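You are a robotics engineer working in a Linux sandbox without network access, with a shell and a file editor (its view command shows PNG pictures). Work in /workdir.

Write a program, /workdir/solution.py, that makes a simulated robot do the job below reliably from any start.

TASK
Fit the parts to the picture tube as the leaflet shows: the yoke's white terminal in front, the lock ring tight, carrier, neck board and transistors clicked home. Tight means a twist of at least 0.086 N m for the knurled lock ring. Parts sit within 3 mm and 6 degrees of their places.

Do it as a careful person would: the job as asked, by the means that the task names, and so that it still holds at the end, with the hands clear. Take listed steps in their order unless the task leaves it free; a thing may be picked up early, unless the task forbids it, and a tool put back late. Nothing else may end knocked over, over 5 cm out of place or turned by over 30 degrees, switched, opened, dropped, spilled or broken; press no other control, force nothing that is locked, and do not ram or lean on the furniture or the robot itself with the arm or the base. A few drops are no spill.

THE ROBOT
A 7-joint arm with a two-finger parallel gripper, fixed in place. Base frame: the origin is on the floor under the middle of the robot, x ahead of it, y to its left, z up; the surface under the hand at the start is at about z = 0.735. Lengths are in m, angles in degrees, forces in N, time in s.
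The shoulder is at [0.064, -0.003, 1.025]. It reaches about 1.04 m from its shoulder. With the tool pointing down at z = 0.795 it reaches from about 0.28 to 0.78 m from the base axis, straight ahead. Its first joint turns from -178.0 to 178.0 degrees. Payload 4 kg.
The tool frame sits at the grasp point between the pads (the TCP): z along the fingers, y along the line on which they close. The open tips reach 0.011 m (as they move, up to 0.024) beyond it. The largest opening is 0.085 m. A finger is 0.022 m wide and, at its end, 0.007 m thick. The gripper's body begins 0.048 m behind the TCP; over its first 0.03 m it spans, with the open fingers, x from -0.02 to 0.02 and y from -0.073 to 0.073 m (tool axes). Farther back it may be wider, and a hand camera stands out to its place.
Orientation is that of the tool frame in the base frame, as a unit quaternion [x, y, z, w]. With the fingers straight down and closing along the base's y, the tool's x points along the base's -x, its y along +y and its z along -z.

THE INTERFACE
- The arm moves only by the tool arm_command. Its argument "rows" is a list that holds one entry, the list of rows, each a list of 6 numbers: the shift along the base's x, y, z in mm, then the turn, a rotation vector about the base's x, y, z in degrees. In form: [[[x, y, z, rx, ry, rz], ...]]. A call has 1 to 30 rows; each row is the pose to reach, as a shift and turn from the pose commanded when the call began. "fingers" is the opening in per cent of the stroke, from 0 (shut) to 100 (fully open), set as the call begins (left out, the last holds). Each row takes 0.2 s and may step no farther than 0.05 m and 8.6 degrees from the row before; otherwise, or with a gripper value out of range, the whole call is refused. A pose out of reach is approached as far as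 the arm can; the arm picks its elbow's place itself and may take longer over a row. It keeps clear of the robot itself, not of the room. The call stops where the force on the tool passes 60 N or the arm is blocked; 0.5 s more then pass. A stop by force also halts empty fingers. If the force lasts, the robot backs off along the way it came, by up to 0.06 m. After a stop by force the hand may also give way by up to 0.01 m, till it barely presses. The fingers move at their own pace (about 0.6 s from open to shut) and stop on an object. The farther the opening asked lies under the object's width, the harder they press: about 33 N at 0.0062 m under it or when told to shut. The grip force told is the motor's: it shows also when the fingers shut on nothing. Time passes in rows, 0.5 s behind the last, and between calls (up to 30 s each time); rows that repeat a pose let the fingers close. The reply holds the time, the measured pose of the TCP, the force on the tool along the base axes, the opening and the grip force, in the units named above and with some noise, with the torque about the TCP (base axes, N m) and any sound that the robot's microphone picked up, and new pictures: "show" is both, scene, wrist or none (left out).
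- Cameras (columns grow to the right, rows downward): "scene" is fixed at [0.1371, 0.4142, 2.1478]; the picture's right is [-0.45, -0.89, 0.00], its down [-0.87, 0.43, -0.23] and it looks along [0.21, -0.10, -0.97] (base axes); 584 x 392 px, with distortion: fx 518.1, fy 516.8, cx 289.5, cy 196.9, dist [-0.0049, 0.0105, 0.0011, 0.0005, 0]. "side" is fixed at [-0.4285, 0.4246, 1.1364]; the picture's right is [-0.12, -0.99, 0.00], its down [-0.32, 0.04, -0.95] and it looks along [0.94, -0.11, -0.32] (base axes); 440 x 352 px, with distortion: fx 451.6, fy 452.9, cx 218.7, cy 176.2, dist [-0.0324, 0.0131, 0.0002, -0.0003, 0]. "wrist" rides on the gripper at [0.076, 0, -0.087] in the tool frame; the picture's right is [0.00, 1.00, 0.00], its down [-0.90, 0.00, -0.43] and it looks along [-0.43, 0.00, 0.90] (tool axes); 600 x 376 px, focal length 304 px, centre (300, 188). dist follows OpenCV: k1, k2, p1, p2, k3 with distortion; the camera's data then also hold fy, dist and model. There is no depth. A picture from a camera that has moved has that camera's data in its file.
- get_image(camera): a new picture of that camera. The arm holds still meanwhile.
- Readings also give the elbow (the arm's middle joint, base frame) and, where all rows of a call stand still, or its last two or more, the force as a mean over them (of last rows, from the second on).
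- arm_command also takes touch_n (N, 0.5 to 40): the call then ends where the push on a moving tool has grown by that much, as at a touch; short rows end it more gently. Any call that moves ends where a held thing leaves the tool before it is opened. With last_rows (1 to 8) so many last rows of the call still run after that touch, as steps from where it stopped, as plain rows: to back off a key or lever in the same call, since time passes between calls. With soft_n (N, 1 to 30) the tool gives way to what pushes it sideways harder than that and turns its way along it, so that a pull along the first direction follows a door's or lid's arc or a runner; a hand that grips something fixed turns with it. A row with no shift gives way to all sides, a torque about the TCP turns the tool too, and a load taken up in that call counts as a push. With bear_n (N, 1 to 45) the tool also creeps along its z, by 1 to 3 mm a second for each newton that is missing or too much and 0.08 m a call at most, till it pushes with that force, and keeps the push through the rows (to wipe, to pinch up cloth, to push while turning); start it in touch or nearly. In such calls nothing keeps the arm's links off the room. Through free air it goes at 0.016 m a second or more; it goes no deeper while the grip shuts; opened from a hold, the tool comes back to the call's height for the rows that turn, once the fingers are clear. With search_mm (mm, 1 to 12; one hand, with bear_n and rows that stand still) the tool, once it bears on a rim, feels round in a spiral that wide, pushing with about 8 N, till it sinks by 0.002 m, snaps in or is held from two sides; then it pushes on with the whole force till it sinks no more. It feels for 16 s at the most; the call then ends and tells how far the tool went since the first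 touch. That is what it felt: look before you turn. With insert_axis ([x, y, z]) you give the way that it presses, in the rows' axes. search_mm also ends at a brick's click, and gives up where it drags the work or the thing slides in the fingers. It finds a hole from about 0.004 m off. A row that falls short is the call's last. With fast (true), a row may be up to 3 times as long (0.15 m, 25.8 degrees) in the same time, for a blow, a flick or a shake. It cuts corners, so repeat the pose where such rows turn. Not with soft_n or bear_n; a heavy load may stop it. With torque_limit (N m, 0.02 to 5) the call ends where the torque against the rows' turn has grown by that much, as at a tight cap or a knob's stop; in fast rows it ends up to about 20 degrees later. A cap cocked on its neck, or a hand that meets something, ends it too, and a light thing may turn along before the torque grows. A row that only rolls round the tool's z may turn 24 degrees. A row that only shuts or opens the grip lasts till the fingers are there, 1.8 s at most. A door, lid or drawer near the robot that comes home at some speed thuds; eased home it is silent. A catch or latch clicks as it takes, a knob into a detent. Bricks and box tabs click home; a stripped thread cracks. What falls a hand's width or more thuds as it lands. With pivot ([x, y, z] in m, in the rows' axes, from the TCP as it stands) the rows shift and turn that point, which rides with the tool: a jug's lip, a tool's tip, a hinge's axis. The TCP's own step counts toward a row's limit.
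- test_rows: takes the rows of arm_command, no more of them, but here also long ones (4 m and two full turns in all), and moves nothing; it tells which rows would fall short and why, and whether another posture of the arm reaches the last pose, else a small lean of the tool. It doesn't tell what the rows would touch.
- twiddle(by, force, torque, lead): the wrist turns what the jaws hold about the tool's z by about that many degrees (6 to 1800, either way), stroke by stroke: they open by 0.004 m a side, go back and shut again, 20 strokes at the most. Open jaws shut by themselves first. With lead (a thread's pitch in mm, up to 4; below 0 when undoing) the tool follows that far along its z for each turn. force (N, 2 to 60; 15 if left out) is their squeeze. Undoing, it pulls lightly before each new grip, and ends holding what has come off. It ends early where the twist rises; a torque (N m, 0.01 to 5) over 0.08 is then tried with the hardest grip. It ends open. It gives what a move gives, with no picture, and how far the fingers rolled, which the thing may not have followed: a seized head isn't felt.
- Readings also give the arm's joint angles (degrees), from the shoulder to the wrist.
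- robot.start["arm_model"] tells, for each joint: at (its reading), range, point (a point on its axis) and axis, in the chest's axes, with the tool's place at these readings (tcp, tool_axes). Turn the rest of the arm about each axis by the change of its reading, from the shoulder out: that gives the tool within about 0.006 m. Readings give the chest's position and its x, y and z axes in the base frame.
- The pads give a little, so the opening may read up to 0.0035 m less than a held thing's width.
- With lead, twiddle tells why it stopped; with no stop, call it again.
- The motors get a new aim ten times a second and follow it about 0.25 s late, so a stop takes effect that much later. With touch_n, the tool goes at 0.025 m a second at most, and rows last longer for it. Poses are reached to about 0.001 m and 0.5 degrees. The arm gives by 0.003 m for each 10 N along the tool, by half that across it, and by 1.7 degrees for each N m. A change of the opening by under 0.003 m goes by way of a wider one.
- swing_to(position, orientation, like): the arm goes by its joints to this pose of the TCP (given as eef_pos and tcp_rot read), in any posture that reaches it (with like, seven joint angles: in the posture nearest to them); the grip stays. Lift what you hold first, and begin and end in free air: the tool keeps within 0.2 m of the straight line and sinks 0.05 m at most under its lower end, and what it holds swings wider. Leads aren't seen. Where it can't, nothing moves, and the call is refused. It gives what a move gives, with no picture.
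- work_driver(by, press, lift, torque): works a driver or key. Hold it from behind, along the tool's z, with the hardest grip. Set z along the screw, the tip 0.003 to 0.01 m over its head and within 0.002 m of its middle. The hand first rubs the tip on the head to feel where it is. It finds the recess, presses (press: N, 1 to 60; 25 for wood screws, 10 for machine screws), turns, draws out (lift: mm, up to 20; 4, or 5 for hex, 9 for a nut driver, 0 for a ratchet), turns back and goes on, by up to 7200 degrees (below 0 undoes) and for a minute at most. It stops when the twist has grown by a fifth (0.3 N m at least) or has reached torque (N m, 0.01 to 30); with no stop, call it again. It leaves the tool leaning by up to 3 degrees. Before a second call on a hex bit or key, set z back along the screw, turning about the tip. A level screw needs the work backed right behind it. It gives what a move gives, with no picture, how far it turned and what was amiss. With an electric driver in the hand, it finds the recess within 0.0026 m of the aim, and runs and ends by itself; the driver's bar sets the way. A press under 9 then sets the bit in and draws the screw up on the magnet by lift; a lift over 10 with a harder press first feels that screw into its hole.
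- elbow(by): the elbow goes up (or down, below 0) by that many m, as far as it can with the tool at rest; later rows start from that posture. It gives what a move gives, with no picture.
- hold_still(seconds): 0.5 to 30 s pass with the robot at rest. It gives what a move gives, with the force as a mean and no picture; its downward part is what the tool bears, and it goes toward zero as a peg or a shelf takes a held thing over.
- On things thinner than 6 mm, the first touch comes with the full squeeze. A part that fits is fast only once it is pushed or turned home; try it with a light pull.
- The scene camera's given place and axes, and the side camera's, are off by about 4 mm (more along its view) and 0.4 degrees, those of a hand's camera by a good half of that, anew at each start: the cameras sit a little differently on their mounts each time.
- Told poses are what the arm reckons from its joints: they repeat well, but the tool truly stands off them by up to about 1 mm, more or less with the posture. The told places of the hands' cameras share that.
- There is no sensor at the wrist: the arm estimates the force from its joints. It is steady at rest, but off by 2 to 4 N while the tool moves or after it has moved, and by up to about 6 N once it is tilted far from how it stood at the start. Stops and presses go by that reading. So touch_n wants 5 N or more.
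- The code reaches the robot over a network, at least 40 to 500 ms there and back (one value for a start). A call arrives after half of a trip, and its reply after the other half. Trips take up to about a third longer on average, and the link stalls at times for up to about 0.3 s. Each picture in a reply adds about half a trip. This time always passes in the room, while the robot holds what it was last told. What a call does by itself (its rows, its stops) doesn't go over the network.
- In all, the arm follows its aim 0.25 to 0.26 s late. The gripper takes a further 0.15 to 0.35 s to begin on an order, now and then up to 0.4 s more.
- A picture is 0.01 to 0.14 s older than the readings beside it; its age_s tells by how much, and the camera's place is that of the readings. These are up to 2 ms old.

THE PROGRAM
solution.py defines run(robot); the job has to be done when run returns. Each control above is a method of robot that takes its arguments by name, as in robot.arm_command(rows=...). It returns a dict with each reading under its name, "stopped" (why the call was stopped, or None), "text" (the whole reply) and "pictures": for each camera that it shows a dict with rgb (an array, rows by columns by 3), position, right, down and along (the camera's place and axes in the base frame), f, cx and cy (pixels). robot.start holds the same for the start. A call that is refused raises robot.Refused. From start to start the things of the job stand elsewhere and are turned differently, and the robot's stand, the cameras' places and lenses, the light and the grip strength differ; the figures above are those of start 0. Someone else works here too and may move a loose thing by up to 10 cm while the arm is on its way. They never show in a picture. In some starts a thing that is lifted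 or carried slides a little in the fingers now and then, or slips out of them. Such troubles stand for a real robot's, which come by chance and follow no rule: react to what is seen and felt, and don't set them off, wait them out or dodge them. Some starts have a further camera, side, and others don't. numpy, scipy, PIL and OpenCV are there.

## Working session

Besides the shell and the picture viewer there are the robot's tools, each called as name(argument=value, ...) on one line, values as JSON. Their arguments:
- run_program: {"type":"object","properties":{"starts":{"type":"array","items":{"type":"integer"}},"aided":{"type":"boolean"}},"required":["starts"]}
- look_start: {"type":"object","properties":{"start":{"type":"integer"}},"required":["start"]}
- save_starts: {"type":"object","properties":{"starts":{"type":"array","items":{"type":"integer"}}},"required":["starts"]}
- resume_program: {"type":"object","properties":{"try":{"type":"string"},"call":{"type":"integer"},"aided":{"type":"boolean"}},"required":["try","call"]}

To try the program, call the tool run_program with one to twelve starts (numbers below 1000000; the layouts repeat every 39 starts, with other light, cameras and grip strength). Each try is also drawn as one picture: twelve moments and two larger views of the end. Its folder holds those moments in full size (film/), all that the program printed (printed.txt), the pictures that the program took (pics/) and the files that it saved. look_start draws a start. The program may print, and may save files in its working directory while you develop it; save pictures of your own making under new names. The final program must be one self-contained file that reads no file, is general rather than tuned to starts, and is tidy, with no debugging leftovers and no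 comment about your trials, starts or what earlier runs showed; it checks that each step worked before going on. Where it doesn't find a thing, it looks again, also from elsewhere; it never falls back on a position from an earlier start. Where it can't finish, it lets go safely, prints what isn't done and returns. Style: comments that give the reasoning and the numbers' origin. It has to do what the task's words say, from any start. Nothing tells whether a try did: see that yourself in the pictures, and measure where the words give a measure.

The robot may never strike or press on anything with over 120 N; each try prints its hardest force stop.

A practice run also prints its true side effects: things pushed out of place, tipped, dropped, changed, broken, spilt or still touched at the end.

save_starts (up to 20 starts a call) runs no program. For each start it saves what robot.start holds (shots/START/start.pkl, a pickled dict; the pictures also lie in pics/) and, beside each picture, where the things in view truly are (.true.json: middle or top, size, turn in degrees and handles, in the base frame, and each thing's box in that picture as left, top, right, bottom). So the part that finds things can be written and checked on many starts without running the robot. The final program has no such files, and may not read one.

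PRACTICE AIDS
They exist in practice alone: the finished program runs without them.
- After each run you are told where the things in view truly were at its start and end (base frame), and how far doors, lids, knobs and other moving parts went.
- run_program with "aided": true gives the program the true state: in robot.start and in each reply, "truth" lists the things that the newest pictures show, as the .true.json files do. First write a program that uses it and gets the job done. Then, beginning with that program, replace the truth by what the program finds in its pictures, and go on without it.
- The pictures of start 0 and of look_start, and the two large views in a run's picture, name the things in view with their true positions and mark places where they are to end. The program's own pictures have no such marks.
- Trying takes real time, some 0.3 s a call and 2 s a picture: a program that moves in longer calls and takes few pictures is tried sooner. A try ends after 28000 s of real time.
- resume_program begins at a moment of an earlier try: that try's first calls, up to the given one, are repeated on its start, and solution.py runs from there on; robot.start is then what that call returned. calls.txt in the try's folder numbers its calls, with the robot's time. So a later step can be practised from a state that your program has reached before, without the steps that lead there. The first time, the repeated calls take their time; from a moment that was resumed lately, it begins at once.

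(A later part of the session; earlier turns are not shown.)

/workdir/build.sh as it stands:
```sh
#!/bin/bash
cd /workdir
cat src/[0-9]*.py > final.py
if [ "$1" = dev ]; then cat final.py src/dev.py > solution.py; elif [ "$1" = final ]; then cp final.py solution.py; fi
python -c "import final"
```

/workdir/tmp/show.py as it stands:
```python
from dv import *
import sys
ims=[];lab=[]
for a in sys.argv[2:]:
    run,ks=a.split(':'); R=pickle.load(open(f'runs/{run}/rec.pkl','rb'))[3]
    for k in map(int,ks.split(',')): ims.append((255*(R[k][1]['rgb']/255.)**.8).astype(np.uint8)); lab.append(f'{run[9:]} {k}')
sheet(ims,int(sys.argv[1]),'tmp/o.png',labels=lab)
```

```bash
cd /workdir && head -40 runs/057_start1008/log.txt; tail -40 solution.py; ./py tmp/show.py 3 057_start1008:1,3,5,6,7,8
```

```text
1447.7 [('neck ', array([ -0.5,  -0.6, 953. ]), -45.0, 0), ('red g', array([-21.6,  -6.5, 968. ]), -45.0, 0), ('green', array([  4.6,  -5.5, 974. ]), -45.0, 23)]
1452.0     track [ 0.1  0.5 -0. ] y0.4 t0.0 [0.58]
1452.0   inspect#0 False None [0.09, 0.18] 
1452.0 == green transistor
1459.3   locate#2 2 35 [ -0.6  -5.9 961.6] y179.8 t23.3 0.55 [0.27, 0.29, 0.6, 0.05, 0.04, 0.07] ERR[-5.   0.1  2.6] y-0.5 truetilt 23
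1459.3   plan c29 w12 lean 8 roll -76 inpart [ 6.3 -0.  41.3] y180.0 t15.0 1.5s
1485.0   locate#3 1 10 [  1.1  -5.8 961.7] y179.2 t20.7 0.5 [0.6, 0.32, 0.6, 0.31, 0.39, 0.15] ERR[-3.3  0.2  2.7] y-1.1 truetilt 23
1500.8   locate#4 2 6 [ -0.3  -6.1 961.2] y-179.9 t22.6 0.53 [0.58, 0.26, 0.58, 0.18, 0.38, 0.17] ERR[-4.7 -0.1  2.2] y-0.2 truetilt 23
1500.8   plan c25 w12 lean 8 roll 104 inpart [ 6.3  0.  41.3] y-0.0 t15.0 1.4s
1520.7   locate#5 1 10 [ -0.2  -5.7 961.4] y-179.4 t22.3 0.54 [0.63, 0.33, 0.64, 0.32, 0.54, 0.27] ERR[-4.7  0.3  2.4] y0.3 truetilt 23
1520.7   locate#5 3 6 [ -0.2  -6.  961.2] y179.9 t22.4 0.58 [0.62, 0.23, 0.62, 0.21, 0.34, 0.21] ERR[-4.6 -0.   2.2] y-0.4 truetilt 23
1520.7   plan c24 w12 lean 8 roll 104 inpart [ 6.3 -0.  41.3] y0.0 t15.0 1.5s
1562.5      > heard: pop
1562.5   fetched w 12.5 J [  9  38 -39  61  16  90  92]
1570.7   in_hand#6 True change [ 1.4 -1.1 -0. ] y0.0 t0.7 [0.58, 0.6] ERR[0.7 0.9 0.2] y0.5 truetilt 2
1570.7     track [ 0.1 -0.1  0. ] y-0.2 t0.0 [0.64]
1572.7   in_hand#7 True change [ 0.1 -0.2 -0.1] y-0.5 t0.3 [0.58, 0.56] ERR[ 1.1  1.2 -0.2] y0.1 truetilt 1
1572.7     track [0.  0.1 0. ] y0.0 t0.0 [0.66]
1574.6   in_hand#8 True change [ 0.1 -0.2 -0.1] y-0.4 t0.5 [0.58, 0.58] ERR[ 0.7  0.5 -0.2] y0.1 truetilt 1
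1574.6     track [0.2 0.  0. ] y0.0 t0.0 [0.65]
1580.6      > STOP row 11: the force on the tool changed by as much as was ask w 12.0 F [-1.4, -0.6, 1.8] at [   5.6   -6.4 1000.2]
1598.0      > the tool went since the first touch: [0.0016, -0.0001, -0.0036]
1598.0      > heard: snap
1598.0      > STOP row 3: it sank and bears again, or is held from two sides;  w 12.0 F [-1.5, -0.8, -0.1] at [  6.4  -5.1 996.5]
1599.8     lag [ 0.1 -0.3 10.7] shift [  0.    0.  -11.7]
1599.8   release w 12.0 at [ 1.2  1.7 -0.2] y2.9 t1.4 F [-4.5, -3.3, 17.2]
1608.5     track [-0.5 -0.5  0. ] y0.1 t0.0 [0.63]
1608.5   inspect#9 True [0. 0. 0.] y-4.2 t0.0 [0.4, 0.44] ERR[-0.3 -0.4 -0.5] y-7.5 truetilt 3
1609.9     track [0.2 0.  0. ] y-0.3 t0.0 [0.57]
1609.9   inspect#10 True [-0.  0.  0.] y1.8 t0.0 [0.35, 0.35] ERR[ 1.2  0.7 -0.5] y-0.8 truetilt 0
1609.9 == red transistor
1609.9   plan c6 w12 lean 0 roll -79 inpart [ 0.   0.  36.3] y0.0 t0.0 0.0s
1624.4   fetched w 12.0 J [ 37  30   4  76  -2  74 -77]
1625.4   in_hand#11 False change [0. 0. 0.] y0.0 t0.0 [0.03, 0.02] ERR[ 1.3  0.2 -0.5] y0.3 truetilt 1
1628.7      > heard: pop
1655.6      > STOP row 21: the force on the tool changed by as much as was ask w 12.0 F [-1.6, -1.1, 0.8] at [-180.7    0.7  789.7]
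1655.6   release w 12.0 at [-158.7    6.6 -201.3] y98.1 t0.2 F [-1.6, -1.1, 0.8]
1658.8   set down None
1658.8 !!!! red transistor: it needs a new grip
1667.0   locate#13 2 35 [-22.8 -18.9 952.6] y-85.0 t37.6 0.1 [0.08, 0.05, 0.15, 0.08, 0.08, 0.07] ERR[157.4 -18.9 198.7] y-3.7 truetilt 0
    if 'file' not in k and J[0]:
        log('!!!!',*a); SC['bad']=SC.get('bad',0)+1
        if SC['bad']>6 or 'not found' in str(a) and SC.get('nf')==str(a): raise Abort('setbacks')
        SC['nf']=str(a)
_run=run
def run(robot):
    try:
        if EXER:
            job=Job(robot); job.begin()
            for p in SC['todo']:
                try: job.install(p)
                except Setback as e: _print('STOP',e); break
            job.leave()
        else: _run(robot)
    except Abort as e: _print('ABORT',e)
    finally:
        log('end; real',round(time.time()-T0))
        pickle.dump((robot.start.get('truth'),J[0].mat,J[0].tube,REC),open('rec.pkl','wb'))
def _truth(job):
    return [(t['name'].split()[-2],t['foot_top_z'][0],t['yaw']) for t in job.arm.reply.get('truth') or [] if any(w in t['name'] for w in ('clamp','carrier','lock','blue mag'))]
wrapm(Job,'tabs_off',lambda s,r,*a:log('  tabs off',round(r,1),_truth(s)))


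def mkjob(robot,n):
    job=Job(robot); job.mat,job.tube,job.leaflet=np.array([[0.7027284913132849, 0.7114581276728988, 8.04534137680487e-06, 458.80426695382135], [-0.7114581270555499, 0.7027284911017827, -3.521960707531201e-05, 241.21001642466393], [-3.071096631329749e-05, 1.9025897837216596e-05, 0.9999999993474258, 0.0004807251353895481], [0.0, 0.0, 0.0, 1.0]]),np.array([[0.6982530817414886, 0.7158509856875835, 1.134147542234784e-05, 500.71203166429524], [-0.7158509844047192, 0.6982530812960511, -5.0866144428247144e-05, 281.12318836902574], [-4.433179978718552e-05, 2.739863575764159e-05, 0.9999999986420032, -1.6453451962661347e-05], [0.0, 0.0, 0.0, 1.0]]),np.array([[0.624511246345245, 0.7810158148997884, 8.045341376804868e-06, 635.2517959426123], [-0.7810158142637135, 0.6245112461994321, -3.5219607075312007e-05, 415.4607958067057], [-3.253147628970343e-05, 1.571150186395812e-05, 0.9999999993474257, 735.0051986681569], [0.0, 0.0, 0.0, 1.0]])
    job.arm.lens.offset,job.arm.lens.mat_colour=np.array([[0.9999932695547417, -0.0032668345850686556, 0.0016699212591288397, 1.9505665254006836], [0.0032657539795032864, 0.9999944565386086, 0.0006494174299729491, 0.3446782644260885], [-0.0016720335413051947, -0.0006439595071070296, 0.9999983948087068, 1.5661181506494601], [0.0, 0.0, 0.0, 1.0]]),np.array([164.0, 171.0, 179.0])
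    job.fitted=job.parts[:n]; job.arm.catches=sum(p.clicks for p in job.fitted); SC['fix']=np.eye(4)
    return job
def _run(robot):
    job=mkjob(robot,16); arm=job.arm; arm.catches=4
    T=lambda:[(t['name'][:5],moved(inv(job.tube),np.array(t['centre'])*1000),t['yaw'],t['tilt']) for t in arm.reply['truth'] if 'trans' in t['name'] or 'board' in t['name']]
    arm.move(raised(arm.aim,5),opening=70,look=True); log(T())
    job.parts=job.parts[:13]+[job.parts[14],job.parts[13],job.parts[15]]
    job.secure(); log(arm.catches,T())
    # pull one out and drop it on the board
    part=next(p for p in job.parts if 'red t' in p.name); job.fitted.remove(part); job.parts=[*job.fitted,part]
    job.inspect(part); job.fetch(part); arm.move(raised(arm.aim,20),step=4); arm.move(pose(job.tube[:3,:3]@[2,5,0])@arm.aim); arm.set_fingers(30); job.held=None
    arm.move(raised(arm.aim,10),opening=70,look=True); log('DROPPED',T())
    job.install(part); log(arm.catches,T())
    job.leave()
```

View /workdir/tmp/o.png

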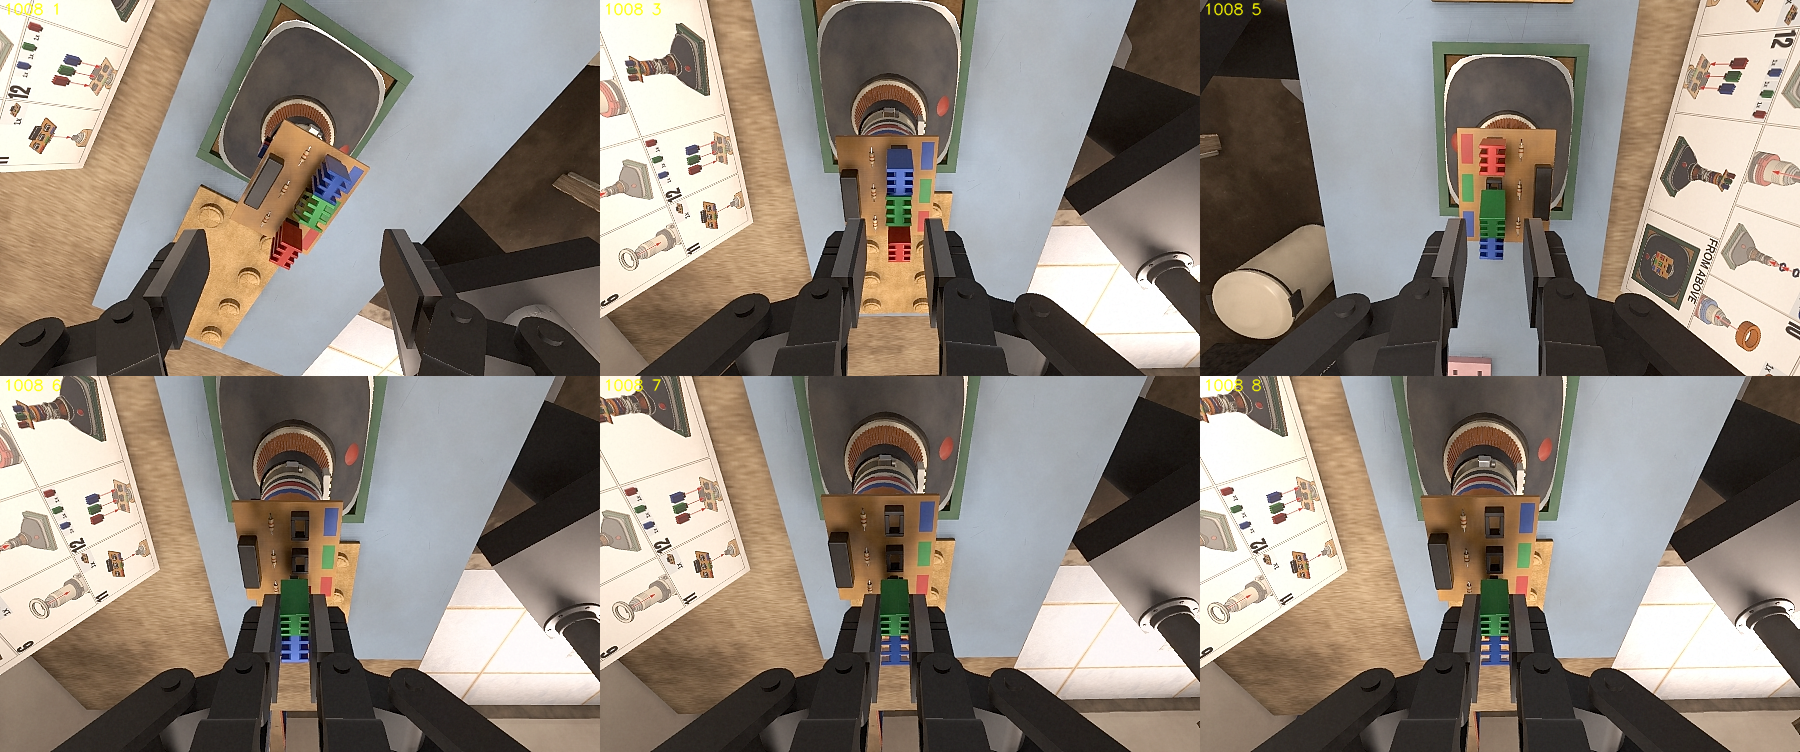

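```bash
cd /workdir && ./build.sh final && cmp final.py solution.py && awk 'length>120{print FILENAME": "FNR}' solution.py; wc -l solution.py; grep -nE "open\(|pickle|truth|import os|log\(|TODO|start[0-9]" solution.py; python -m pyflakes solution.py 2>&1 | head; cp solution.py tmp/final_058.py
```

```text
1826 solution.py
366:# Hue as log(red / green) and log(blue / green) with grey at 0, then the range of log brightness.  All are
433:        logs = np.log((cv2.GaussianBlur(self.rgb, (0, 0), 0.7) + 10.0) / (self.lens.mat_colour + 10))
590:    return np.exp(np.average(np.log(np.add(shares, 0.01)), 0, counts ** 0.6)) if shares else np.zeros(len(shifts))
787:    blue = np.clip(np.log(rgb[..., 2] / rgb[..., 0]), -0.25, 0.25)
python3.13: No module named pyflakes
```

run_program(starts=[1013,1014,1015,1016,1017,1018,1019,1020,1021,1022,1023,1024])

```text
start 1013: the program ran to its end; ended at 969 s after 348 calls; force stops 0; side effects: none; picture: runs/058_start1013/film.png
truly, at the start (base frame, m): picture tube middle [0.479, 0.38, 0.848], turned -45.0 degrees; deflection yoke middle [0.553, 0.193, 0.769], turned -80.0 degrees; yoke clamp middle [0.63, -0.008, 0.751], turned -31.0 degrees; black magnet ring middle [0.284, 0.624, 0.765], turned -45.0 degrees; black magnet ring middle [0.27, 0.511, 0.765], turned -45.0 degrees; white spacer ring middle [0.171, 0.61, 0.765], turned -45.0 degrees; red magnet ring middle [0.383, 0.525, 0.765], turned -45.0 degrees; red magnet ring middle [0.22, 0.56, 0.765], turned -45.0 degrees; white spacer ring middle [0.334, 0.574, 0.765], turned -45.0 degrees; blue magnet ring middle [0.319, 0.461, 0.765], turned -45.0 degrees; blue magnet ring middle [0.234, 0.673, 0.765], turned -45.0 degrees; ring carrier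 middle [0.626, 0.148, 0.767], turned -45.0 degrees; knurled lock ring middle [0.7, 0.222, 0.751], turned -45.0 degrees; neck board middle [0.769, 0.154, 0.757], turned -45.0 degrees; red gun transistor middle [0.714, 0.099, 0.765], turned -45.0 degrees; green gun transistor middle [0.66, 0.046, 0.765], turned -45.0 degrees
truly, at the end (base frame, m): picture tube middle [0.479, 0.38, 0.848], turned -45.0 degrees; deflection yoke middle [0.478, 0.38, 0.861], turned -45.0 degrees; yoke clamp middle [0.481, 0.377, 0.889], turned -45.0 degrees; black magnet ring middle [0.479, 0.38, 0.9], turned -45.0 degrees; black magnet ring middle [0.479, 0.38, 0.903], turned -45.0 degrees; white spacer ring middle [0.479, 0.38, 0.906], turned -45.0 degrees; red magnet ring middle [0.479, 0.38, 0.912], turned -45.0 degrees; red magnet ring middle [0.479, 0.38, 0.909], turned -45.0 degrees; white spacer ring middle [0.479, 0.38, 0.915], turned -45.0 degrees; blue magnet ring middle [0.479, 0.38, 0.921], turned -45.0 degrees; blue magnet ring middle [0.478, 0.38, 0.918], turned -45.0 degrees; ring carrier middle [0.479, 0.38, 0.915], turned -45.0 degrees; knurled lock ring middle [0.479, 0.38, 0.927], turned -56.0 degrees; neck board middle [0.479, 0.38, 0.953], turned -45.0 degrees; red gun transistor middle [0.459, 0.391, 0.968], turned -45.0 degrees; green gun transistor middle [0.474, 0.376, 0.968], turned -45.0 degrees
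black magnet ring: it needs a new grip

start 1014: the program ran to its end; ended at 986 s after 342 calls; force stops 0; side effects: none; picture: runs/058_start1014/film.png
truly, at the start (base frame, m): picture tube middle [0.476, 0.302, 0.848], turned -46.0 degrees; deflection yoke middle [0.549, 0.114, 0.769], turned -81.0 degrees; yoke clamp middle [0.688, 0.216, 0.751], turned 152.0 degrees; black magnet ring middle [0.284, 0.548, 0.765], turned -46.0 degrees; black magnet ring middle [0.269, 0.435, 0.765], turned -46.0 degrees; white spacer ring middle [0.171, 0.535, 0.765], turned -46.0 degrees; red magnet ring middle [0.382, 0.448, 0.765], turned -46.0 degrees; red magnet ring middle [0.22, 0.485, 0.765], turned -46.0 degrees; white spacer ring middle [0.333, 0.498, 0.765], turned -46.0 degrees; blue magnet ring middle [0.318, 0.385, 0.765], turned -46.0 degrees; blue magnet ring middle [0.235, 0.598, 0.765], turned -46.0 degrees; ring carrier middle [0.621, 0.069, 0.767], turned -46.0 degrees; knurled lock ring middle [0.696, 0.142, 0.751], turned -46.0 degrees; neck board middle [0.764, 0.073, 0.757], turned -46.0 degrees; red gun transistor middle [0.709, 0.019, 0.765], turned -46.0 degrees; green gun transistor middle [0.655, -0.034, 0.765], turned -46.0 degrees
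truly, at the end (base frame, m): picture tube middle [0.476, 0.302, 0.848], turned -46.0 degrees; deflection yoke middle [0.477, 0.302, 0.861], turned -46.0 degrees; yoke clamp middle [0.479, 0.299, 0.889], turned -47.0 degrees; black magnet ring middle [0.477, 0.303, 0.9], turned -46.0 degrees; black magnet ring middle [0.476, 0.302, 0.903], turned -46.0 degrees; white spacer ring middle [0.477, 0.302, 0.906], turned -46.0 degrees; red magnet ring middle [0.476, 0.303, 0.912], turned -46.0 degrees; red magnet ring middle [0.477, 0.302, 0.909], turned -46.0 degrees; white spacer ring middle [0.477, 0.303, 0.915], turned -65.0 degrees; blue magnet ring middle [0.477, 0.302, 0.921], turned -49.0 degrees; blue magnet ring middle [0.477, 0.302, 0.918], turned -46.0 degrees; ring carrier middle [0.476, 0.302, 0.915], turned -46.0 degrees; knurled lock ring middle [0.476, 0.302, 0.927], turned -58.0 degrees; neck board middle [0.476, 0.302, 0.953], turned -46.0 degrees; red gun transistor middle [0.457, 0.314, 0.968], turned -46.0 degrees; green gun transistor middle [0.472, 0.298, 0.968], turned -47.0 degrees

start 1015: the program ran to its end; ended at 887 s after 334 calls; force stops 0; side effects: none; picture: runs/058_start1015/film.png
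truly, at the start (base frame, m): picture tube middle [0.456, 0.322, 0.848], turned -45.0 degrees; deflection yoke middle [0.531, 0.135, 0.769], turned -80.0 degrees; yoke clamp middle [0.651, 0.22, 0.751], turned -132.0 degrees; black magnet ring middle [0.261, 0.565, 0.765], turned -45.0 degrees; black magnet ring middle [0.247, 0.452, 0.765], turned -45.0 degrees; white spacer ring middle [0.148, 0.551, 0.765], turned -45.0 degrees; red magnet ring middle [0.36, 0.467, 0.765], turned -45.0 degrees; red magnet ring middle [0.197, 0.501, 0.765], turned -45.0 degrees; white spacer ring middle [0.311, 0.516, 0.765], turned -45.0 degrees; blue magnet ring middle [0.297, 0.403, 0.765], turned -45.0 degrees; blue magnet ring middle [0.211, 0.615, 0.765], turned -45.0 degrees; ring carrier middle [0.604, 0.091, 0.767], turned -45.0 degrees; knurled lock ring middle [0.678, 0.165, 0.751], turned -45.0 degrees; neck board middle [0.747, 0.097, 0.757], turned -45.0 degrees; red gun transistor middle [0.693, 0.042, 0.765], turned -45.0 degrees; green gun transistor middle [0.639, -0.012, 0.765], turned -45.0 degrees
truly, at the end (base frame, m): picture tube middle [0.456, 0.322, 0.848], turned -45.0 degrees; deflection yoke middle [0.457, 0.323, 0.861], turned -45.0 degrees; yoke clamp middle [0.459, 0.32, 0.889], turned -46.0 degrees; black magnet ring middle [0.457, 0.322, 0.9], turned -45.0 degrees; black magnet ring middle [0.456, 0.323, 0.903], turned -45.0 degrees; white spacer ring middle [0.456, 0.322, 0.906], turned -23.0 degrees; red magnet ring middle [0.456, 0.323, 0.912], turned -44.0 degrees; red magnet ring middle [0.457, 0.322, 0.909], turned -45.0 degrees; white spacer ring middle [0.456, 0.322, 0.915], turned -44.0 degrees; blue magnet ring middle [0.456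, 0.323, 0.921], turned -45.0 degrees; blue magnet ring middle [0.456, 0.322, 0.918], turned -44.0 degrees; ring carrier middle [0.456, 0.322, 0.915], turned -45.0 degrees; knurled lock ring middle [0.456, 0.322, 0.927], turned -59.0 degrees; neck board middle [0.456, 0.322, 0.953], turned -45.0 degrees; red gun transistor middle [0.437, 0.333, 0.968], turned -45.0 degrees; green gun transistor middle [0.452, 0.318, 0.968], turned -45.0 degrees
clamp: the fingers did not close on it

start 1016: the program ran to its end; ended at 988 s after 330 calls; force stops 0; side effects: none; picture: runs/058_start1016/film.png
truly, at the start (base frame, m): picture tube middle [0.443, 0.345, 0.848], turned -45.0 degrees; deflection yoke middle [0.518, 0.157, 0.769], turned -80.0 degrees; yoke clamp middle [0.624, 0.292, 0.751], turned 48.0 degrees; black magnet ring middle [0.249, 0.588, 0.765], turned -45.0 degrees; black magnet ring middle [0.235, 0.475, 0.765], turned -45.0 degrees; white spacer ring middle [0.136, 0.574, 0.765], turned -45.0 degrees; red magnet ring middle [0.348, 0.489, 0.765], turned -45.0 degrees; red magnet ring middle [0.185, 0.525, 0.765], turned -45.0 degrees; white spacer ring middle [0.298, 0.539, 0.765], turned -45.0 degrees; blue magnet ring middle [0.284, 0.426, 0.765], turned -45.0 degrees; blue magnet ring middle [0.199, 0.638, 0.765], turned -45.0 degrees; ring carrier middle [0.59, 0.113, 0.767], turned -45.0 degrees; knurled lock ring middle [0.664, 0.203, 0.751], turned 1.0 degrees; neck board middle [0.733, 0.118, 0.757], turned -45.0 degrees; red gun transistor middle [0.679, 0.064, 0.765], turned -45.0 degrees; green gun transistor middle [0.625, 0.01, 0.765], turned -45.0 degrees
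truly, at the end (base frame, m): picture tube middle [0.443, 0.345, 0.848], turned -45.0 degrees; deflection yoke middle [0.444, 0.345, 0.861], turned -45.0 degrees; yoke clamp middle [0.446, 0.342, 0.889], turned -46.0 degrees; black magnet ring middle [0.443, 0.345, 0.9], turned -45.0 degrees; black magnet ring middle [0.444, 0.344, 0.903], turned -46.0 degrees; white spacer ring middle [0.443, 0.345, 0.915], turned -45.0 degrees; red magnet ring middle [0.443, 0.345, 0.909], turned -45.0 degrees; white spacer ring middle [0.443, 0.345, 0.906], turned -45.0 degrees; blue magnet ring middle [0.443, 0.344, 0.921], turned -46.0 degrees; blue magnet ring middle [0.444, 0.345, 0.918], turned -46.0 degrees; ring carrier middle [0.443, 0.345, 0.915], turned -45.0 degrees; knurled lock ring middle [0.443, 0.345, 0.927], turned -17.0 degrees; neck board middle [0.443, 0.345, 0.953], turned -45.0 degrees; red gun transistor middle [0.424, 0.356, 0.968], turned -46.0 degrees; green gun transistor middle [0.439, 0.34, 0.968], turned -45.0 degrees; blue gun transistor middle [0.455, 0.325, 0.968], turned -47.0 degrees

start 1017: the program ran to its end; ended at 881 s after 321 calls; force stops 0; side effects: none; picture: runs/058_start1017/film.png
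truly, at the start (base frame, m): picture tube middle [0.455, 0.324, 0.848], turned -45.0 degrees; deflection yoke middle [0.531, 0.137, 0.769], turned -80.0 degrees; yoke clamp middle [0.564, -0.032, 0.751], turned 126.0 degrees; black magnet ring middle [0.259, 0.566, 0.765], turned -45.0 degrees; black magnet ring middle [0.246, 0.453, 0.765], turned -45.0 degrees; white spacer ring middle [0.146, 0.552, 0.765], turned -45.0 degrees; red magnet ring middle [0.359, 0.468, 0.765], turned -45.0 degrees; red magnet ring middle [0.196, 0.502, 0.765], turned -45.0 degrees; white spacer ring middle [0.309, 0.517, 0.765], turned -45.0 degrees; blue magnet ring middle [0.296, 0.404, 0.765], turned -45.0 degrees; blue magnet ring middle [0.209, 0.616, 0.765], turned -45.0 degrees; ring carrier middle [0.604, 0.093, 0.767], turned -45.0 degrees; knurled lock ring middle [0.678, 0.167, 0.751], turned -45.0 degrees; neck board middle [0.76, 0.111, 0.757], turned -10.0 degrees; red gun transistor middle [0.693, 0.044, 0.765], turned -45.0 degrees; green gun transistor middle [0.639, -0.01, 0.765], turned -45.0 degrees
truly, at the end (base frame, m): picture tube middle [0.456, 0.324, 0.848], turned -45.0 degrees; deflection yoke middle [0.456, 0.324, 0.861], turned -45.0 degrees; yoke clamp middle [0.458, 0.322, 0.889], turned -45.0 degrees; black magnet ring middle [0.455, 0.324, 0.9], turned -47.0 degrees; black magnet ring middle [0.456, 0.324, 0.903], turned -44.0 degrees; white spacer ring middle [0.456, 0.324, 0.906], turned -45.0 degrees; red magnet ring middle [0.456, 0.323, 0.912], turned -45.0 degrees; red magnet ring middle [0.456, 0.324, 0.909], turned -45.0 degrees; white spacer ring middle [0.456, 0.323, 0.915], turned -45.0 degrees; blue magnet ring middle [0.456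, 0.324, 0.921], turned -45.0 degrees; blue magnet ring middle [0.456, 0.324, 0.918], turned -45.0 degrees; ring carrier middle [0.456, 0.324, 0.915], turned -44.0 degrees; knurled lock ring middle [0.456, 0.324, 0.927], turned -56.0 degrees; neck board middle [0.456, 0.324, 0.953], turned -44.0 degrees; red gun transistor middle [0.436, 0.335, 0.968], turned -44.0 degrees; green gun transistor middle [0.451, 0.32, 0.968], turned -44.0 degrees

start 1018: the program ran to its end; ended at 988 s after 317 calls; force stops 0; side effects: none; picture: runs/058_start1018/film.png
truly, at the start (base frame, m): picture tube middle [0.408, 0.451, 0.848], turned -45.0 degrees; deflection yoke middle [0.482, 0.263, 0.769], turned -80.0 degrees; yoke clamp middle [0.693, 0.118, 0.748], turned -179.0 degrees; black magnet ring middle [0.213, 0.694, 0.765], turned -45.0 degrees; black magnet ring middle [0.199, 0.581, 0.765], turned -45.0 degrees; white spacer ring middle [0.1, 0.68, 0.765], turned -45.0 degrees; red magnet ring middle [0.312, 0.596, 0.765], turned -45.0 degrees; red magnet ring middle [0.15, 0.631, 0.765], turned -45.0 degrees; white spacer ring middle [0.263, 0.645, 0.765], turned -45.0 degrees; blue magnet ring middle [0.249, 0.532, 0.765], turned -45.0 degrees; blue magnet ring middle [0.164, 0.744, 0.765], turned -45.0 degrees; ring carrier middle [0.555, 0.219, 0.767], turned -45.0 degrees; knurled lock ring middle [0.605, 0.293, 0.751], turned 134.0 degrees; neck board middle [0.685, 0.234, 0.757], turned 92.0 degrees; red gun transistor middle [0.643, 0.17, 0.765], turned -45.0 degrees; green gun transistor middle [0.59, 0.116, 0.765], turned -45.0 degrees
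truly, at the end (base frame, m): picture tube middle [0.408, 0.451, 0.848], turned -45.0 degrees; deflection yoke middle [0.409, 0.451, 0.861], turned -45.0 degrees; yoke clamp middle [0.411, 0.449, 0.889], turned -45.0 degrees; black magnet ring middle [0.408, 0.451, 0.9], turned -46.0 degrees; black magnet ring middle [0.408, 0.451, 0.903], turned -45.0 degrees; white spacer ring middle [0.408, 0.451, 0.906], turned -45.0 degrees; red magnet ring middle [0.408, 0.451, 0.912], turned -45.0 degrees; red magnet ring middle [0.408, 0.451, 0.909], turned -45.0 degrees; white spacer ring middle [0.409, 0.451, 0.915], turned -45.0 degrees; blue magnet ring middle [0.408, 0.451, 0.918], turned -45.0 degrees; blue magnet ring middle [0.408, 0.451, 0.921], turned -45.0 degrees; ring carrier middle [0.408, 0.451, 0.915], turned -45.0 degrees; knurled lock ring middle [0.408, 0.451, 0.927], turned 122.0 degrees; neck board middle [0.408, 0.451, 0.953], turned -45.0 degrees; red gun transistor middle [0.388, 0.462, 0.968], turned -44.0 degrees; green gun transistor middle [0.404, 0.447, 0.968], turned -45.0 degrees

start 1019: the program ran to its end; ended at 902 s after 324 calls; force stops 0; side effects: none; picture: runs/058_start1019/film.png
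truly, at the start (base frame, m): picture tube middle [0.439, 0.419, 0.848], turned -45.0 degrees; deflection yoke middle [0.514, 0.232, 0.769], turned -80.0 degrees; yoke clamp middle [0.602, 0.333, 0.751], turned -58.0 degrees; black magnet ring middle [0.244, 0.662, 0.765], turned -45.0 degrees; black magnet ring middle [0.23, 0.549, 0.765], turned -45.0 degrees; white spacer ring middle [0.131, 0.648, 0.765], turned -45.0 degrees; red magnet ring middle [0.343, 0.563, 0.765], turned -45.0 degrees; red magnet ring middle [0.181, 0.598, 0.765], turned -45.0 degrees; white spacer ring middle [0.294, 0.613, 0.765], turned -45.0 degrees; blue magnet ring middle [0.28, 0.5, 0.765], turned -45.0 degrees; blue magnet ring middle [0.195, 0.712, 0.765], turned -45.0 degrees; ring carrier middle [0.587, 0.187, 0.767], turned -45.0 degrees; knurled lock ring middle [0.661, 0.262, 0.751], turned -45.0 degrees; neck board middle [0.73, 0.193, 0.757], turned -45.0 degrees; red gun transistor middle [0.675, 0.139, 0.765], turned -45.0 degrees; green gun transistor middle [0.622, 0.085, 0.765], turned -45.0 degrees
truly, at the end (base frame, m): picture tube middle [0.439, 0.419, 0.848], turned -45.0 degrees; deflection yoke middle [0.439, 0.42, 0.861], turned -45.0 degrees; yoke clamp middle [0.442, 0.417, 0.889], turned -46.0 degrees; black magnet ring middle [0.439, 0.419, 0.9], turned -45.0 degrees; black magnet ring middle [0.439, 0.419, 0.903], turned -45.0 degrees; white spacer ring middle [0.439, 0.419, 0.906], turned -45.0 degrees; red magnet ring middle [0.439, 0.419, 0.909], turned -45.0 degrees; red magnet ring middle [0.439, 0.419, 0.912], turned -45.0 degrees; white spacer ring middle [0.439, 0.419, 0.915], turned -45.0 degrees; blue magnet ring middle [0.439, 0.419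, 0.921], turned -45.0 degrees; blue magnet ring middle [0.439, 0.419, 0.918], turned -45.0 degrees; ring carrier middle [0.439, 0.419, 0.915], turned -44.0 degrees; knurled lock ring middle [0.439, 0.419, 0.927], turned -57.0 degrees; neck board middle [0.439, 0.419, 0.953], turned -45.0 degrees; red gun transistor middle [0.42, 0.43, 0.968], turned -44.0 degrees; green gun transistor middle [0.435, 0.415, 0.968], turned -44.0 degrees

start 1020: the program ran to its end; ended at 962 s after 339 calls; force stops 0; side effects: none; picture: runs/058_start1020/film.png
truly, at the start (base frame, m): picture tube middle [0.443, 0.345, 0.848], turned -45.0 degrees; deflection yoke middle [0.518, 0.157, 0.769], turned -80.0 degrees; yoke clamp middle [0.724, 0.262, 0.749], turned 166.0 degrees; black magnet ring middle [0.249, 0.588, 0.765], turned -45.0 degrees; black magnet ring middle [0.235, 0.475, 0.765], turned -45.0 degrees; white spacer ring middle [0.136, 0.574, 0.765], turned -45.0 degrees; red magnet ring middle [0.348, 0.489, 0.765], turned -45.0 degrees; red magnet ring middle [0.185, 0.525, 0.765], turned -45.0 degrees; white spacer ring middle [0.298, 0.539, 0.765], turned -45.0 degrees; blue magnet ring middle [0.284, 0.426, 0.765], turned -45.0 degrees; blue magnet ring middle [0.199, 0.638, 0.765], turned -45.0 degrees; ring carrier middle [0.59, 0.113, 0.767], turned -45.0 degrees; knurled lock ring middle [0.665, 0.187, 0.751], turned -45.0 degrees; neck board middle [0.755, 0.112, 0.757], turned 121.0 degrees; red gun transistor middle [0.679, 0.064, 0.765], turned -45.0 degrees; green gun transistor middle [0.625, 0.01, 0.765], turned -45.0 degrees
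truly, at the end (base frame, m): picture tube middle [0.443, 0.345, 0.848], turned -45.0 degrees; deflection yoke middle [0.443, 0.345, 0.861], turned -45.0 degrees; yoke clamp middle [0.446, 0.342, 0.889], turned -46.0 degrees; black magnet ring middle [0.443, 0.345, 0.9], turned -45.0 degrees; black magnet ring middle [0.443, 0.345, 0.903], turned -45.0 degrees; white spacer ring middle [0.443, 0.345, 0.906], turned -45.0 degrees; red magnet ring middle [0.443, 0.345, 0.909], turned -43.0 degrees; white spacer ring middle [0.443, 0.345, 0.915], turned -45.0 degrees; blue magnet ring middle [0.443, 0.345, 0.921], turned -45.0 degrees; blue magnet ring middle [0.443, 0.345, 0.918], turned -45.0 degrees; ring carrier middle [0.443, 0.345, 0.915], turned -45.0 degrees; knurled lock ring middle [0.443, 0.345, 0.927], turned -57.0 degrees; neck board middle [0.443, 0.345, 0.953], turned -45.0 degrees; red gun transistor middle [0.424, 0.356, 0.968], turned -45.0 degrees; green gun transistor middle [0.439, 0.34, 0.968], turned -44.0 degrees; blue gun transistor middle [0.454, 0.325, 0.968], turned -44.0 degrees
clamp: it needs a new grip

start 1021: the program ran to its end; ended at 955 s after 321 calls; force stops 0; side effects: none; picture: runs/058_start1021/film.png
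truly, at the start (base frame, m): picture tube middle [0.514, 0.415, 0.848], turned -45.0 degrees; deflection yoke middle [0.588, 0.228, 0.769], turned -80.0 degrees; yoke clamp middle [0.682, 0.289, 0.751], turned 88.0 degrees; black magnet ring middle [0.32, 0.659, 0.765], turned -45.0 degrees; black magnet ring middle [0.305, 0.546, 0.765], turned -45.0 degrees; white spacer ring middle [0.206, 0.645, 0.765], turned -45.0 degrees; red magnet ring middle [0.419, 0.56, 0.765], turned -45.0 degrees; red magnet ring middle [0.256, 0.595, 0.765], turned -45.0 degrees; white spacer ring middle [0.369, 0.61, 0.765], turned -45.0 degrees; blue magnet ring middle [0.355, 0.496, 0.765], turned -45.0 degrees; blue magnet ring middle [0.27, 0.709, 0.765], turned -45.0 degrees; ring carrier middle [0.661, 0.183, 0.767], turned -45.0 degrees; knurled lock ring middle [0.735, 0.257, 0.751], turned -45.0 degrees; neck board middle [0.807, 0.217, 0.757], turned 102.0 degrees; red gun transistor middle [0.75, 0.134, 0.765], turned -45.0 degrees; green gun transistor middle [0.696, 0.081, 0.765], turned -45.0 degrees
truly, at the end (base frame, m): picture tube middle [0.514, 0.415, 0.848], turned -45.0 degrees; deflection yoke middle [0.514, 0.415, 0.861], turned -45.0 degrees; yoke clamp middle [0.516, 0.413, 0.889], turned -46.0 degrees; black magnet ring middle [0.514, 0.415, 0.9], turned -45.0 degrees; black magnet ring middle [0.514, 0.415, 0.903], turned -45.0 degrees; white spacer ring middle [0.514, 0.415, 0.906], turned -46.0 degrees; red magnet ring middle [0.514, 0.415, 0.909], turned -46.0 degrees; red magnet ring middle [0.514, 0.414, 0.912], turned -46.0 degrees; white spacer ring middle [0.514, 0.414, 0.915], turned -46.0 degrees; blue magnet ring middle [0.513, 0.415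, 0.921], turned -46.0 degrees; blue magnet ring middle [0.514, 0.415, 0.918], turned -45.0 degrees; ring carrier middle [0.514, 0.415, 0.915], turned -45.0 degrees; knurled lock ring middle [0.514, 0.415, 0.927], turned -57.0 degrees; neck board middle [0.514, 0.415, 0.953], turned -45.0 degrees; red gun transistor middle [0.494, 0.426, 0.968], turned -45.0 degrees; green gun transistor middle [0.51, 0.411, 0.968], turned -44.0 degrees
neck board: it needs a new grip

start 1022: the program ran to its end; ended at 1026 s after 352 calls; force stops 0; side effects: none; picture: runs/058_start1022/film.png
truly, at the start (base frame, m): picture tube middle [0.507, -0.07, 0.848], turned -90.0 degrees; deflection yoke middle [0.427, -0.255, 0.769], turned -125.0 degrees; yoke clamp middle [0.582, -0.241, 0.751], turned 124.0 degrees; black magnet ring middle [0.542, 0.24, 0.765], turned -90.0 degrees; black magnet ring middle [0.452, 0.17, 0.765], turned -90.0 degrees; white spacer ring middle [0.452, 0.31, 0.765], turned -90.0 degrees; red magnet ring middle [0.542, 0.1, 0.765], turned -90.0 degrees; red magnet ring middle [0.452, 0.24, 0.765], turned -90.0 degrees; white spacer ring middle [0.542, 0.17, 0.765], turned -90.0 degrees; blue magnet ring middle [0.452, 0.1, 0.765], turned -90.0 degrees; blue magnet ring middle [0.542, 0.31, 0.765], turned -90.0 degrees; ring carrier middle [0.447, -0.338, 0.767], turned -90.0 degrees; knurled lock ring middle [0.552, -0.338, 0.751], turned -90.0 degrees; neck board middle [0.571, -0.419, 0.757], turned 123.0 degrees; red gun transistor middle [0.475, -0.435, 0.765], turned -90.0 degrees; green gun transistor middle [0.399, -0.435, 0.765], turned -90.0 degrees
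truly, at the end (base frame, m): picture tube middle [0.507, -0.07, 0.848], turned -90.0 degrees; deflection yoke middle [0.507, -0.07, 0.861], turned -90.0 degrees; yoke clamp middle [0.507, -0.074, 0.889], turned -91.0 degrees; black magnet ring middle [0.507, -0.07, 0.9], turned -89.0 degrees; black magnet ring middle [0.507, -0.07, 0.903], turned -89.0 degrees; white spacer ring middle [0.507, -0.07, 0.915], turned -90.0 degrees; red magnet ring middle [0.507, -0.07, 0.909], turned -89.0 degrees; red magnet ring middle [0.507, -0.07, 0.912], turned -90.0 degrees; white spacer ring middle [0.507, -0.07, 0.906], turned -89.0 degrees; blue magnet ring middle [0.507, -0.07, 0.92], turned -91.0 degrees; blue magnet ring middle [0.507, -0.071, 0.918], turned -91.0 degrees; ring carrier middle [0.507, -0.07, 0.915], turned -90.0 degrees; knurled lock ring middle [0.507, -0.07, 0.927], turned -116.0 degrees; neck board middle [0.507, -0.07, 0.953], turned -90.0 degrees; red gun transistor middle [0.501, -0.048, 0.968], turned -90.0 degrees; green gun transistor middle [0.501, -0.07, 0.968], turned -89.0 degrees

start 1023: the program ran to its end; ended at 830 s after 310 calls; force stops 0; side effects: none; picture: runs/058_start1023/film.png
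truly, at the start (base frame, m): picture tube middle [0.479, 0.38, 0.848], turned -45.0 degrees; deflection yoke middle [0.553, 0.193, 0.769], turned -80.0 degrees; yoke clamp middle [0.619, 0.311, 0.751], turned 53.0 degrees; black magnet ring middle [0.284, 0.624, 0.765], turned -45.0 degrees; black magnet ring middle [0.27, 0.511, 0.765], turned -45.0 degrees; white spacer ring middle [0.171, 0.61, 0.765], turned -45.0 degrees; red magnet ring middle [0.383, 0.525, 0.765], turned -45.0 degrees; red magnet ring middle [0.22, 0.56, 0.765], turned -45.0 degrees; white spacer ring middle [0.334, 0.574, 0.765], turned -45.0 degrees; blue magnet ring middle [0.319, 0.461, 0.765], turned -45.0 degrees; blue magnet ring middle [0.234, 0.673, 0.765], turned -45.0 degrees; ring carrier middle [0.626, 0.148, 0.767], turned -45.0 degrees; knurled lock ring middle [0.69, 0.232, 0.751], turned -134.0 degrees; neck board middle [0.769, 0.154, 0.757], turned -45.0 degrees; red gun transistor middle [0.714, 0.099, 0.765], turned -45.0 degrees; green gun transistor middle [0.66, 0.046, 0.765], turned -45.0 degrees
truly, at the end (base frame, m): picture tube middle [0.479, 0.38, 0.848], turned -45.0 degrees; deflection yoke middle [0.479, 0.38, 0.861], turned -45.0 degrees; yoke clamp middle [0.482, 0.377, 0.889], turned -45.0 degrees; black magnet ring middle [0.479, 0.38, 0.9], turned -47.0 degrees; black magnet ring middle [0.479, 0.38, 0.903], turned -45.0 degrees; white spacer ring middle [0.479, 0.38, 0.906], turned -45.0 degrees; red magnet ring middle [0.479, 0.38, 0.912], turned -45.0 degrees; red magnet ring middle [0.479, 0.38, 0.909], turned -46.0 degrees; white spacer ring middle [0.479, 0.38, 0.915], turned -62.0 degrees; blue magnet ring middle [0.479, 0.38, 0.921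], turned -45.0 degrees; blue magnet ring middle [0.479, 0.38, 0.918], turned -45.0 degrees; ring carrier middle [0.479, 0.38, 0.915], turned -45.0 degrees; knurled lock ring middle [0.479, 0.38, 0.927], turned -145.0 degrees; neck board middle [0.479, 0.38, 0.953], turned -45.0 degrees; red gun transistor middle [0.459, 0.391, 0.968], turned -46.0 degrees; green gun transistor middle [0.474, 0.376, 0.968], turned -45.0 degrees

start 1024: the program ran to its end; ended at 1034 s after 333 calls; force stops 0; side effects: none; picture: runs/058_start1024/film.png
truly, at the start (base frame, m): picture tube middle [0.507, -0.02, 0.848], turned -90.0 degrees; deflection yoke middle [0.427, -0.205, 0.769], turned -125.0 degrees; yoke clamp middle [0.393, -0.453, 0.75], turned 38.0 degrees; black magnet ring middle [0.542, 0.29, 0.765], turned -90.0 degrees; black magnet ring middle [0.452, 0.22, 0.765], turned -90.0 degrees; white spacer ring middle [0.452, 0.36, 0.765], turned -90.0 degrees; red magnet ring middle [0.542, 0.15, 0.765], turned -90.0 degrees; red magnet ring middle [0.452, 0.29, 0.765], turned -90.0 degrees; white spacer ring middle [0.542, 0.22, 0.765], turned -90.0 degrees; blue magnet ring middle [0.452, 0.15, 0.765], turned -90.0 degrees; blue magnet ring middle [0.542, 0.36, 0.765], turned -90.0 degrees; ring carrier middle [0.447, -0.288, 0.767], turned -90.0 degrees; knurled lock ring middle [0.565, -0.285, 0.751], turned 172.0 degrees; neck board middle [0.552, -0.385, 0.757], turned -90.0 degrees; red gun transistor middle [0.475, -0.385, 0.765], turned -90.0 degrees; green gun transistor middle [0.399, -0.385, 0.765], turned -90.0 degrees
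truly, at the end (base frame, m): picture tube middle [0.507, -0.02, 0.848], turned -90.0 degrees; deflection yoke middle [0.507, -0.02, 0.861], turned -89.0 degrees; yoke clamp middle [0.507, -0.024, 0.889], turned -89.0 degrees; black magnet ring middle [0.507, -0.02, 0.9], turned -90.0 degrees; black magnet ring middle [0.507, -0.02, 0.903], turned -90.0 degrees; white spacer ring middle [0.507, -0.02, 0.906], turned -90.0 degrees; red magnet ring middle [0.507, -0.02, 0.912], turned -90.0 degrees; red magnet ring middle [0.507, -0.02, 0.909], turned -90.0 degrees; white spacer ring middle [0.507, -0.02, 0.915], turned -90.0 degrees; blue magnet ring middle [0.507, -0.02, 0.918], turned -90.0 degrees; blue magnet ring middle [0.507, -0.02, 0.921], turned -90.0 degrees; ring carrier middle [0.507, -0.02, 0.915], turned -90.0 degrees; knurled lock ring middle [0.507, -0.02, 0.927], turned 161.0 degrees; neck board middle [0.507, -0.02, 0.953], turned -90.0 degrees; red gun transistor middle [0.501, 0.002, 0.968], turned -90.0 degrees; green gun transistor middle [0.501, -0.02, 0.968], turned -90.0 degrees
```

```bash
cd /workdir && cmp solution.py tmp/final_058.py && echo same; ls runs/058_start1013 runs/058_start1013/film; cat tmp/mont.py; head -c 1500 runs/058_start1013/calls.txt; echo; grep -n -i twiddle runs/058_start1013/calls.txt | cut -c1-400; for d in runs/058_*; do echo "$d: twiddles $(grep -ci twiddle $d/calls.txt) snaps $(grep -ci 'snap' $d/calls.txt) pops $(grep -ci 'pop' $d/calls.txt) thud $(grep -ci 'thud' $d/calls.txt) printed: $(cat $d/printed.txt | tr '\n' '|')"; done
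```

```text
same
runs/058_start1013:
calls.txt
film
film.png
pics
printed.txt
solution.py

runs/058_start1013/film:
00_0s.png
01_55s.png
02_83s.png
03_126s.png
04_161s.png
05_231s.png
06_303s.png
07_422s.png
08_520s.png
09_717s.png
10_843s.png
11_969s.png
import sys,cv2,numpy as np
cols=int(sys.argv[1]); crop=eval(sys.argv[2]); sc=float(sys.argv[3])
ims=[]
for a in sys.argv[4:]:
    run,ks=a.split(':')
    for k in ks.split(','):
        im=cv2.imread(f'runs/{run}/pics/{int(k):03d}_wrist.png')
        if crop: im=im[crop[1]:crop[3],crop[0]:crop[2]]
        im=cv2.resize(im,None,fx=sc,fy=sc,interpolation=cv2.INTER_CUBIC)
        cv2.putText(im,f'{run[-4:]}:{k}',(4,18),0,0.6,(0,255,255),2); ims.append(im)
while len(ims)%cols: ims.append(np.zeros_like(ims[0]))
cv2.imwrite('tmp/o.png',np.vstack([np.hstack(ims[i:i+cols]) for i in range(0,len(ims),cols)]))
1 1.0 s arm_command
2 9.0 s swing_to
3 9.9 s arm_command
4 15.0 s arm_command
5 19.1 s arm_command
6 23.2 s arm_command
7 27.4 s arm_command
8 32.3 s arm_command
9 38.3 s arm_command
10 40.4 s arm_command
11 54.7 s arm_command
12 56.4 s arm_command
13 57.5 s arm_command
14 60.3 s arm_command
15 62.2 s arm_command
16 64.0 s arm_command
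17 66.3 s arm_command
18 69.1 s swing_to
19 70.4 s arm_command
20 71.9 s arm_command
21 73.0 s arm_command
22 74.0 s arm_command
23 75.1 s arm_command
24 82.5 s arm_command
25 84.1 s arm_command
26 86.3 s arm_command
27 87.8 s arm_command
28 93.0 s arm_command
29 99.1 s arm_command
30 102.2 s arm_command
31 108.5 s arm_command
32 110.5 s arm_command
33 112.4 s arm_command
34 118.3 s arm_command
35 119.7 s arm_command
36 126.3 s arm_command
37 127.1 s arm_command
38 129.3 s arm_command
39 130.8 s arm_command
40 132.0 s arm_command
41 136.8 s arm_command
42 138.0 s arm_command
43 139.1 s arm_command
44 140.2 s arm_command
45 141.2 s arm_command
46 144.9 s arm_command
47 146.7 s arm_command
48 148.6 s arm_command
49 152.8 s arm_command
50 154.3 s arm_command
51 160.9 s arm_command
52 162.4 s arm_command
53 164.7 s arm_command
54 166.4 s arm_command
55 171.2 s arm_command
56 175.9 s arm_command
57 177.3 s arm_command
58 178.4 s arm_command
59 183.4 s arm_command
60 185.3 s arm_command
61 187.1 s arm_command
62 191.6 s arm_command
63 193.0 s arm_command
64 194.4 s arm_command
65 195.5 s arm_command
66 196.6 s arm_command
67 203.2 s arm_command
68 204
237:237 631.7 s twiddle
246:246 657.1 s twiddle
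252:252 679.6 s twiddle
258:258 701.5 s twiddle
266:266 726.8 s twiddle
272:272 749.4 s twiddle
278:278 774.0 s twiddle
runs/058_start1013: twiddles 7 snaps 0 pops 0 thud 0 printed: black magnet ring: it needs a new grip|
runs/058_start1014: twiddles 7 snaps 0 pops 0 thud 0 printed: 
runs/058_start1015: twiddles 7 snaps 0 pops 0 thud 0 printed: clamp: the fingers did not close on it|
runs/058_start1016: twiddles 7 snaps 0 pops 0 thud 0 printed: 
runs/058_start1017: twiddles 7 snaps 0 pops 0 thud 0 printed: 
runs/058_start1018: twiddles 7 snaps 0 pops 0 thud 0 printed: 
runs/058_start1019: twiddles 7 snaps 0 pops 0 thud 0 printed: 
runs/058_start1020: twiddles 7 snaps 0 pops 0 thud 0 printed: clamp: it needs a new grip|
runs/058_start1021: twiddles 7 snaps 0 pops 0 thud 0 printed: neck board: it needs a new grip|
runs/058_start1022: twiddles 7 snaps 0 pops 0 thud 0 printed: 
runs/058_start1023: twiddles 7 snaps 0 pops 0 thud 0 printed: 
runs/058_start1024: twiddles 7 snaps 0 pops 0 thud 0 printed: 
```

```bash
cd /workdir && args=""; for d in runs/058_*; do k=$(ls $d/pics/*_wrist.png | tail -1 | xargs basename | cut -c1-3); args="$args $(basename $d):$((10#$k))"; done; echo $args; ./py tmp/mont.py 4 "(170,60,430,290)" 1.8 $args; cp tmp/o.png tmp/end058.png
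```

```text
058_start1013:398 058_start1014:391 058_start1015:381 058_start1016:379 058_start1017:368 058_start1018:366 058_start1019:370 058_start1020:388 058_start1021:369 058_start1022:401 058_start1023:357 058_start1024:383
```

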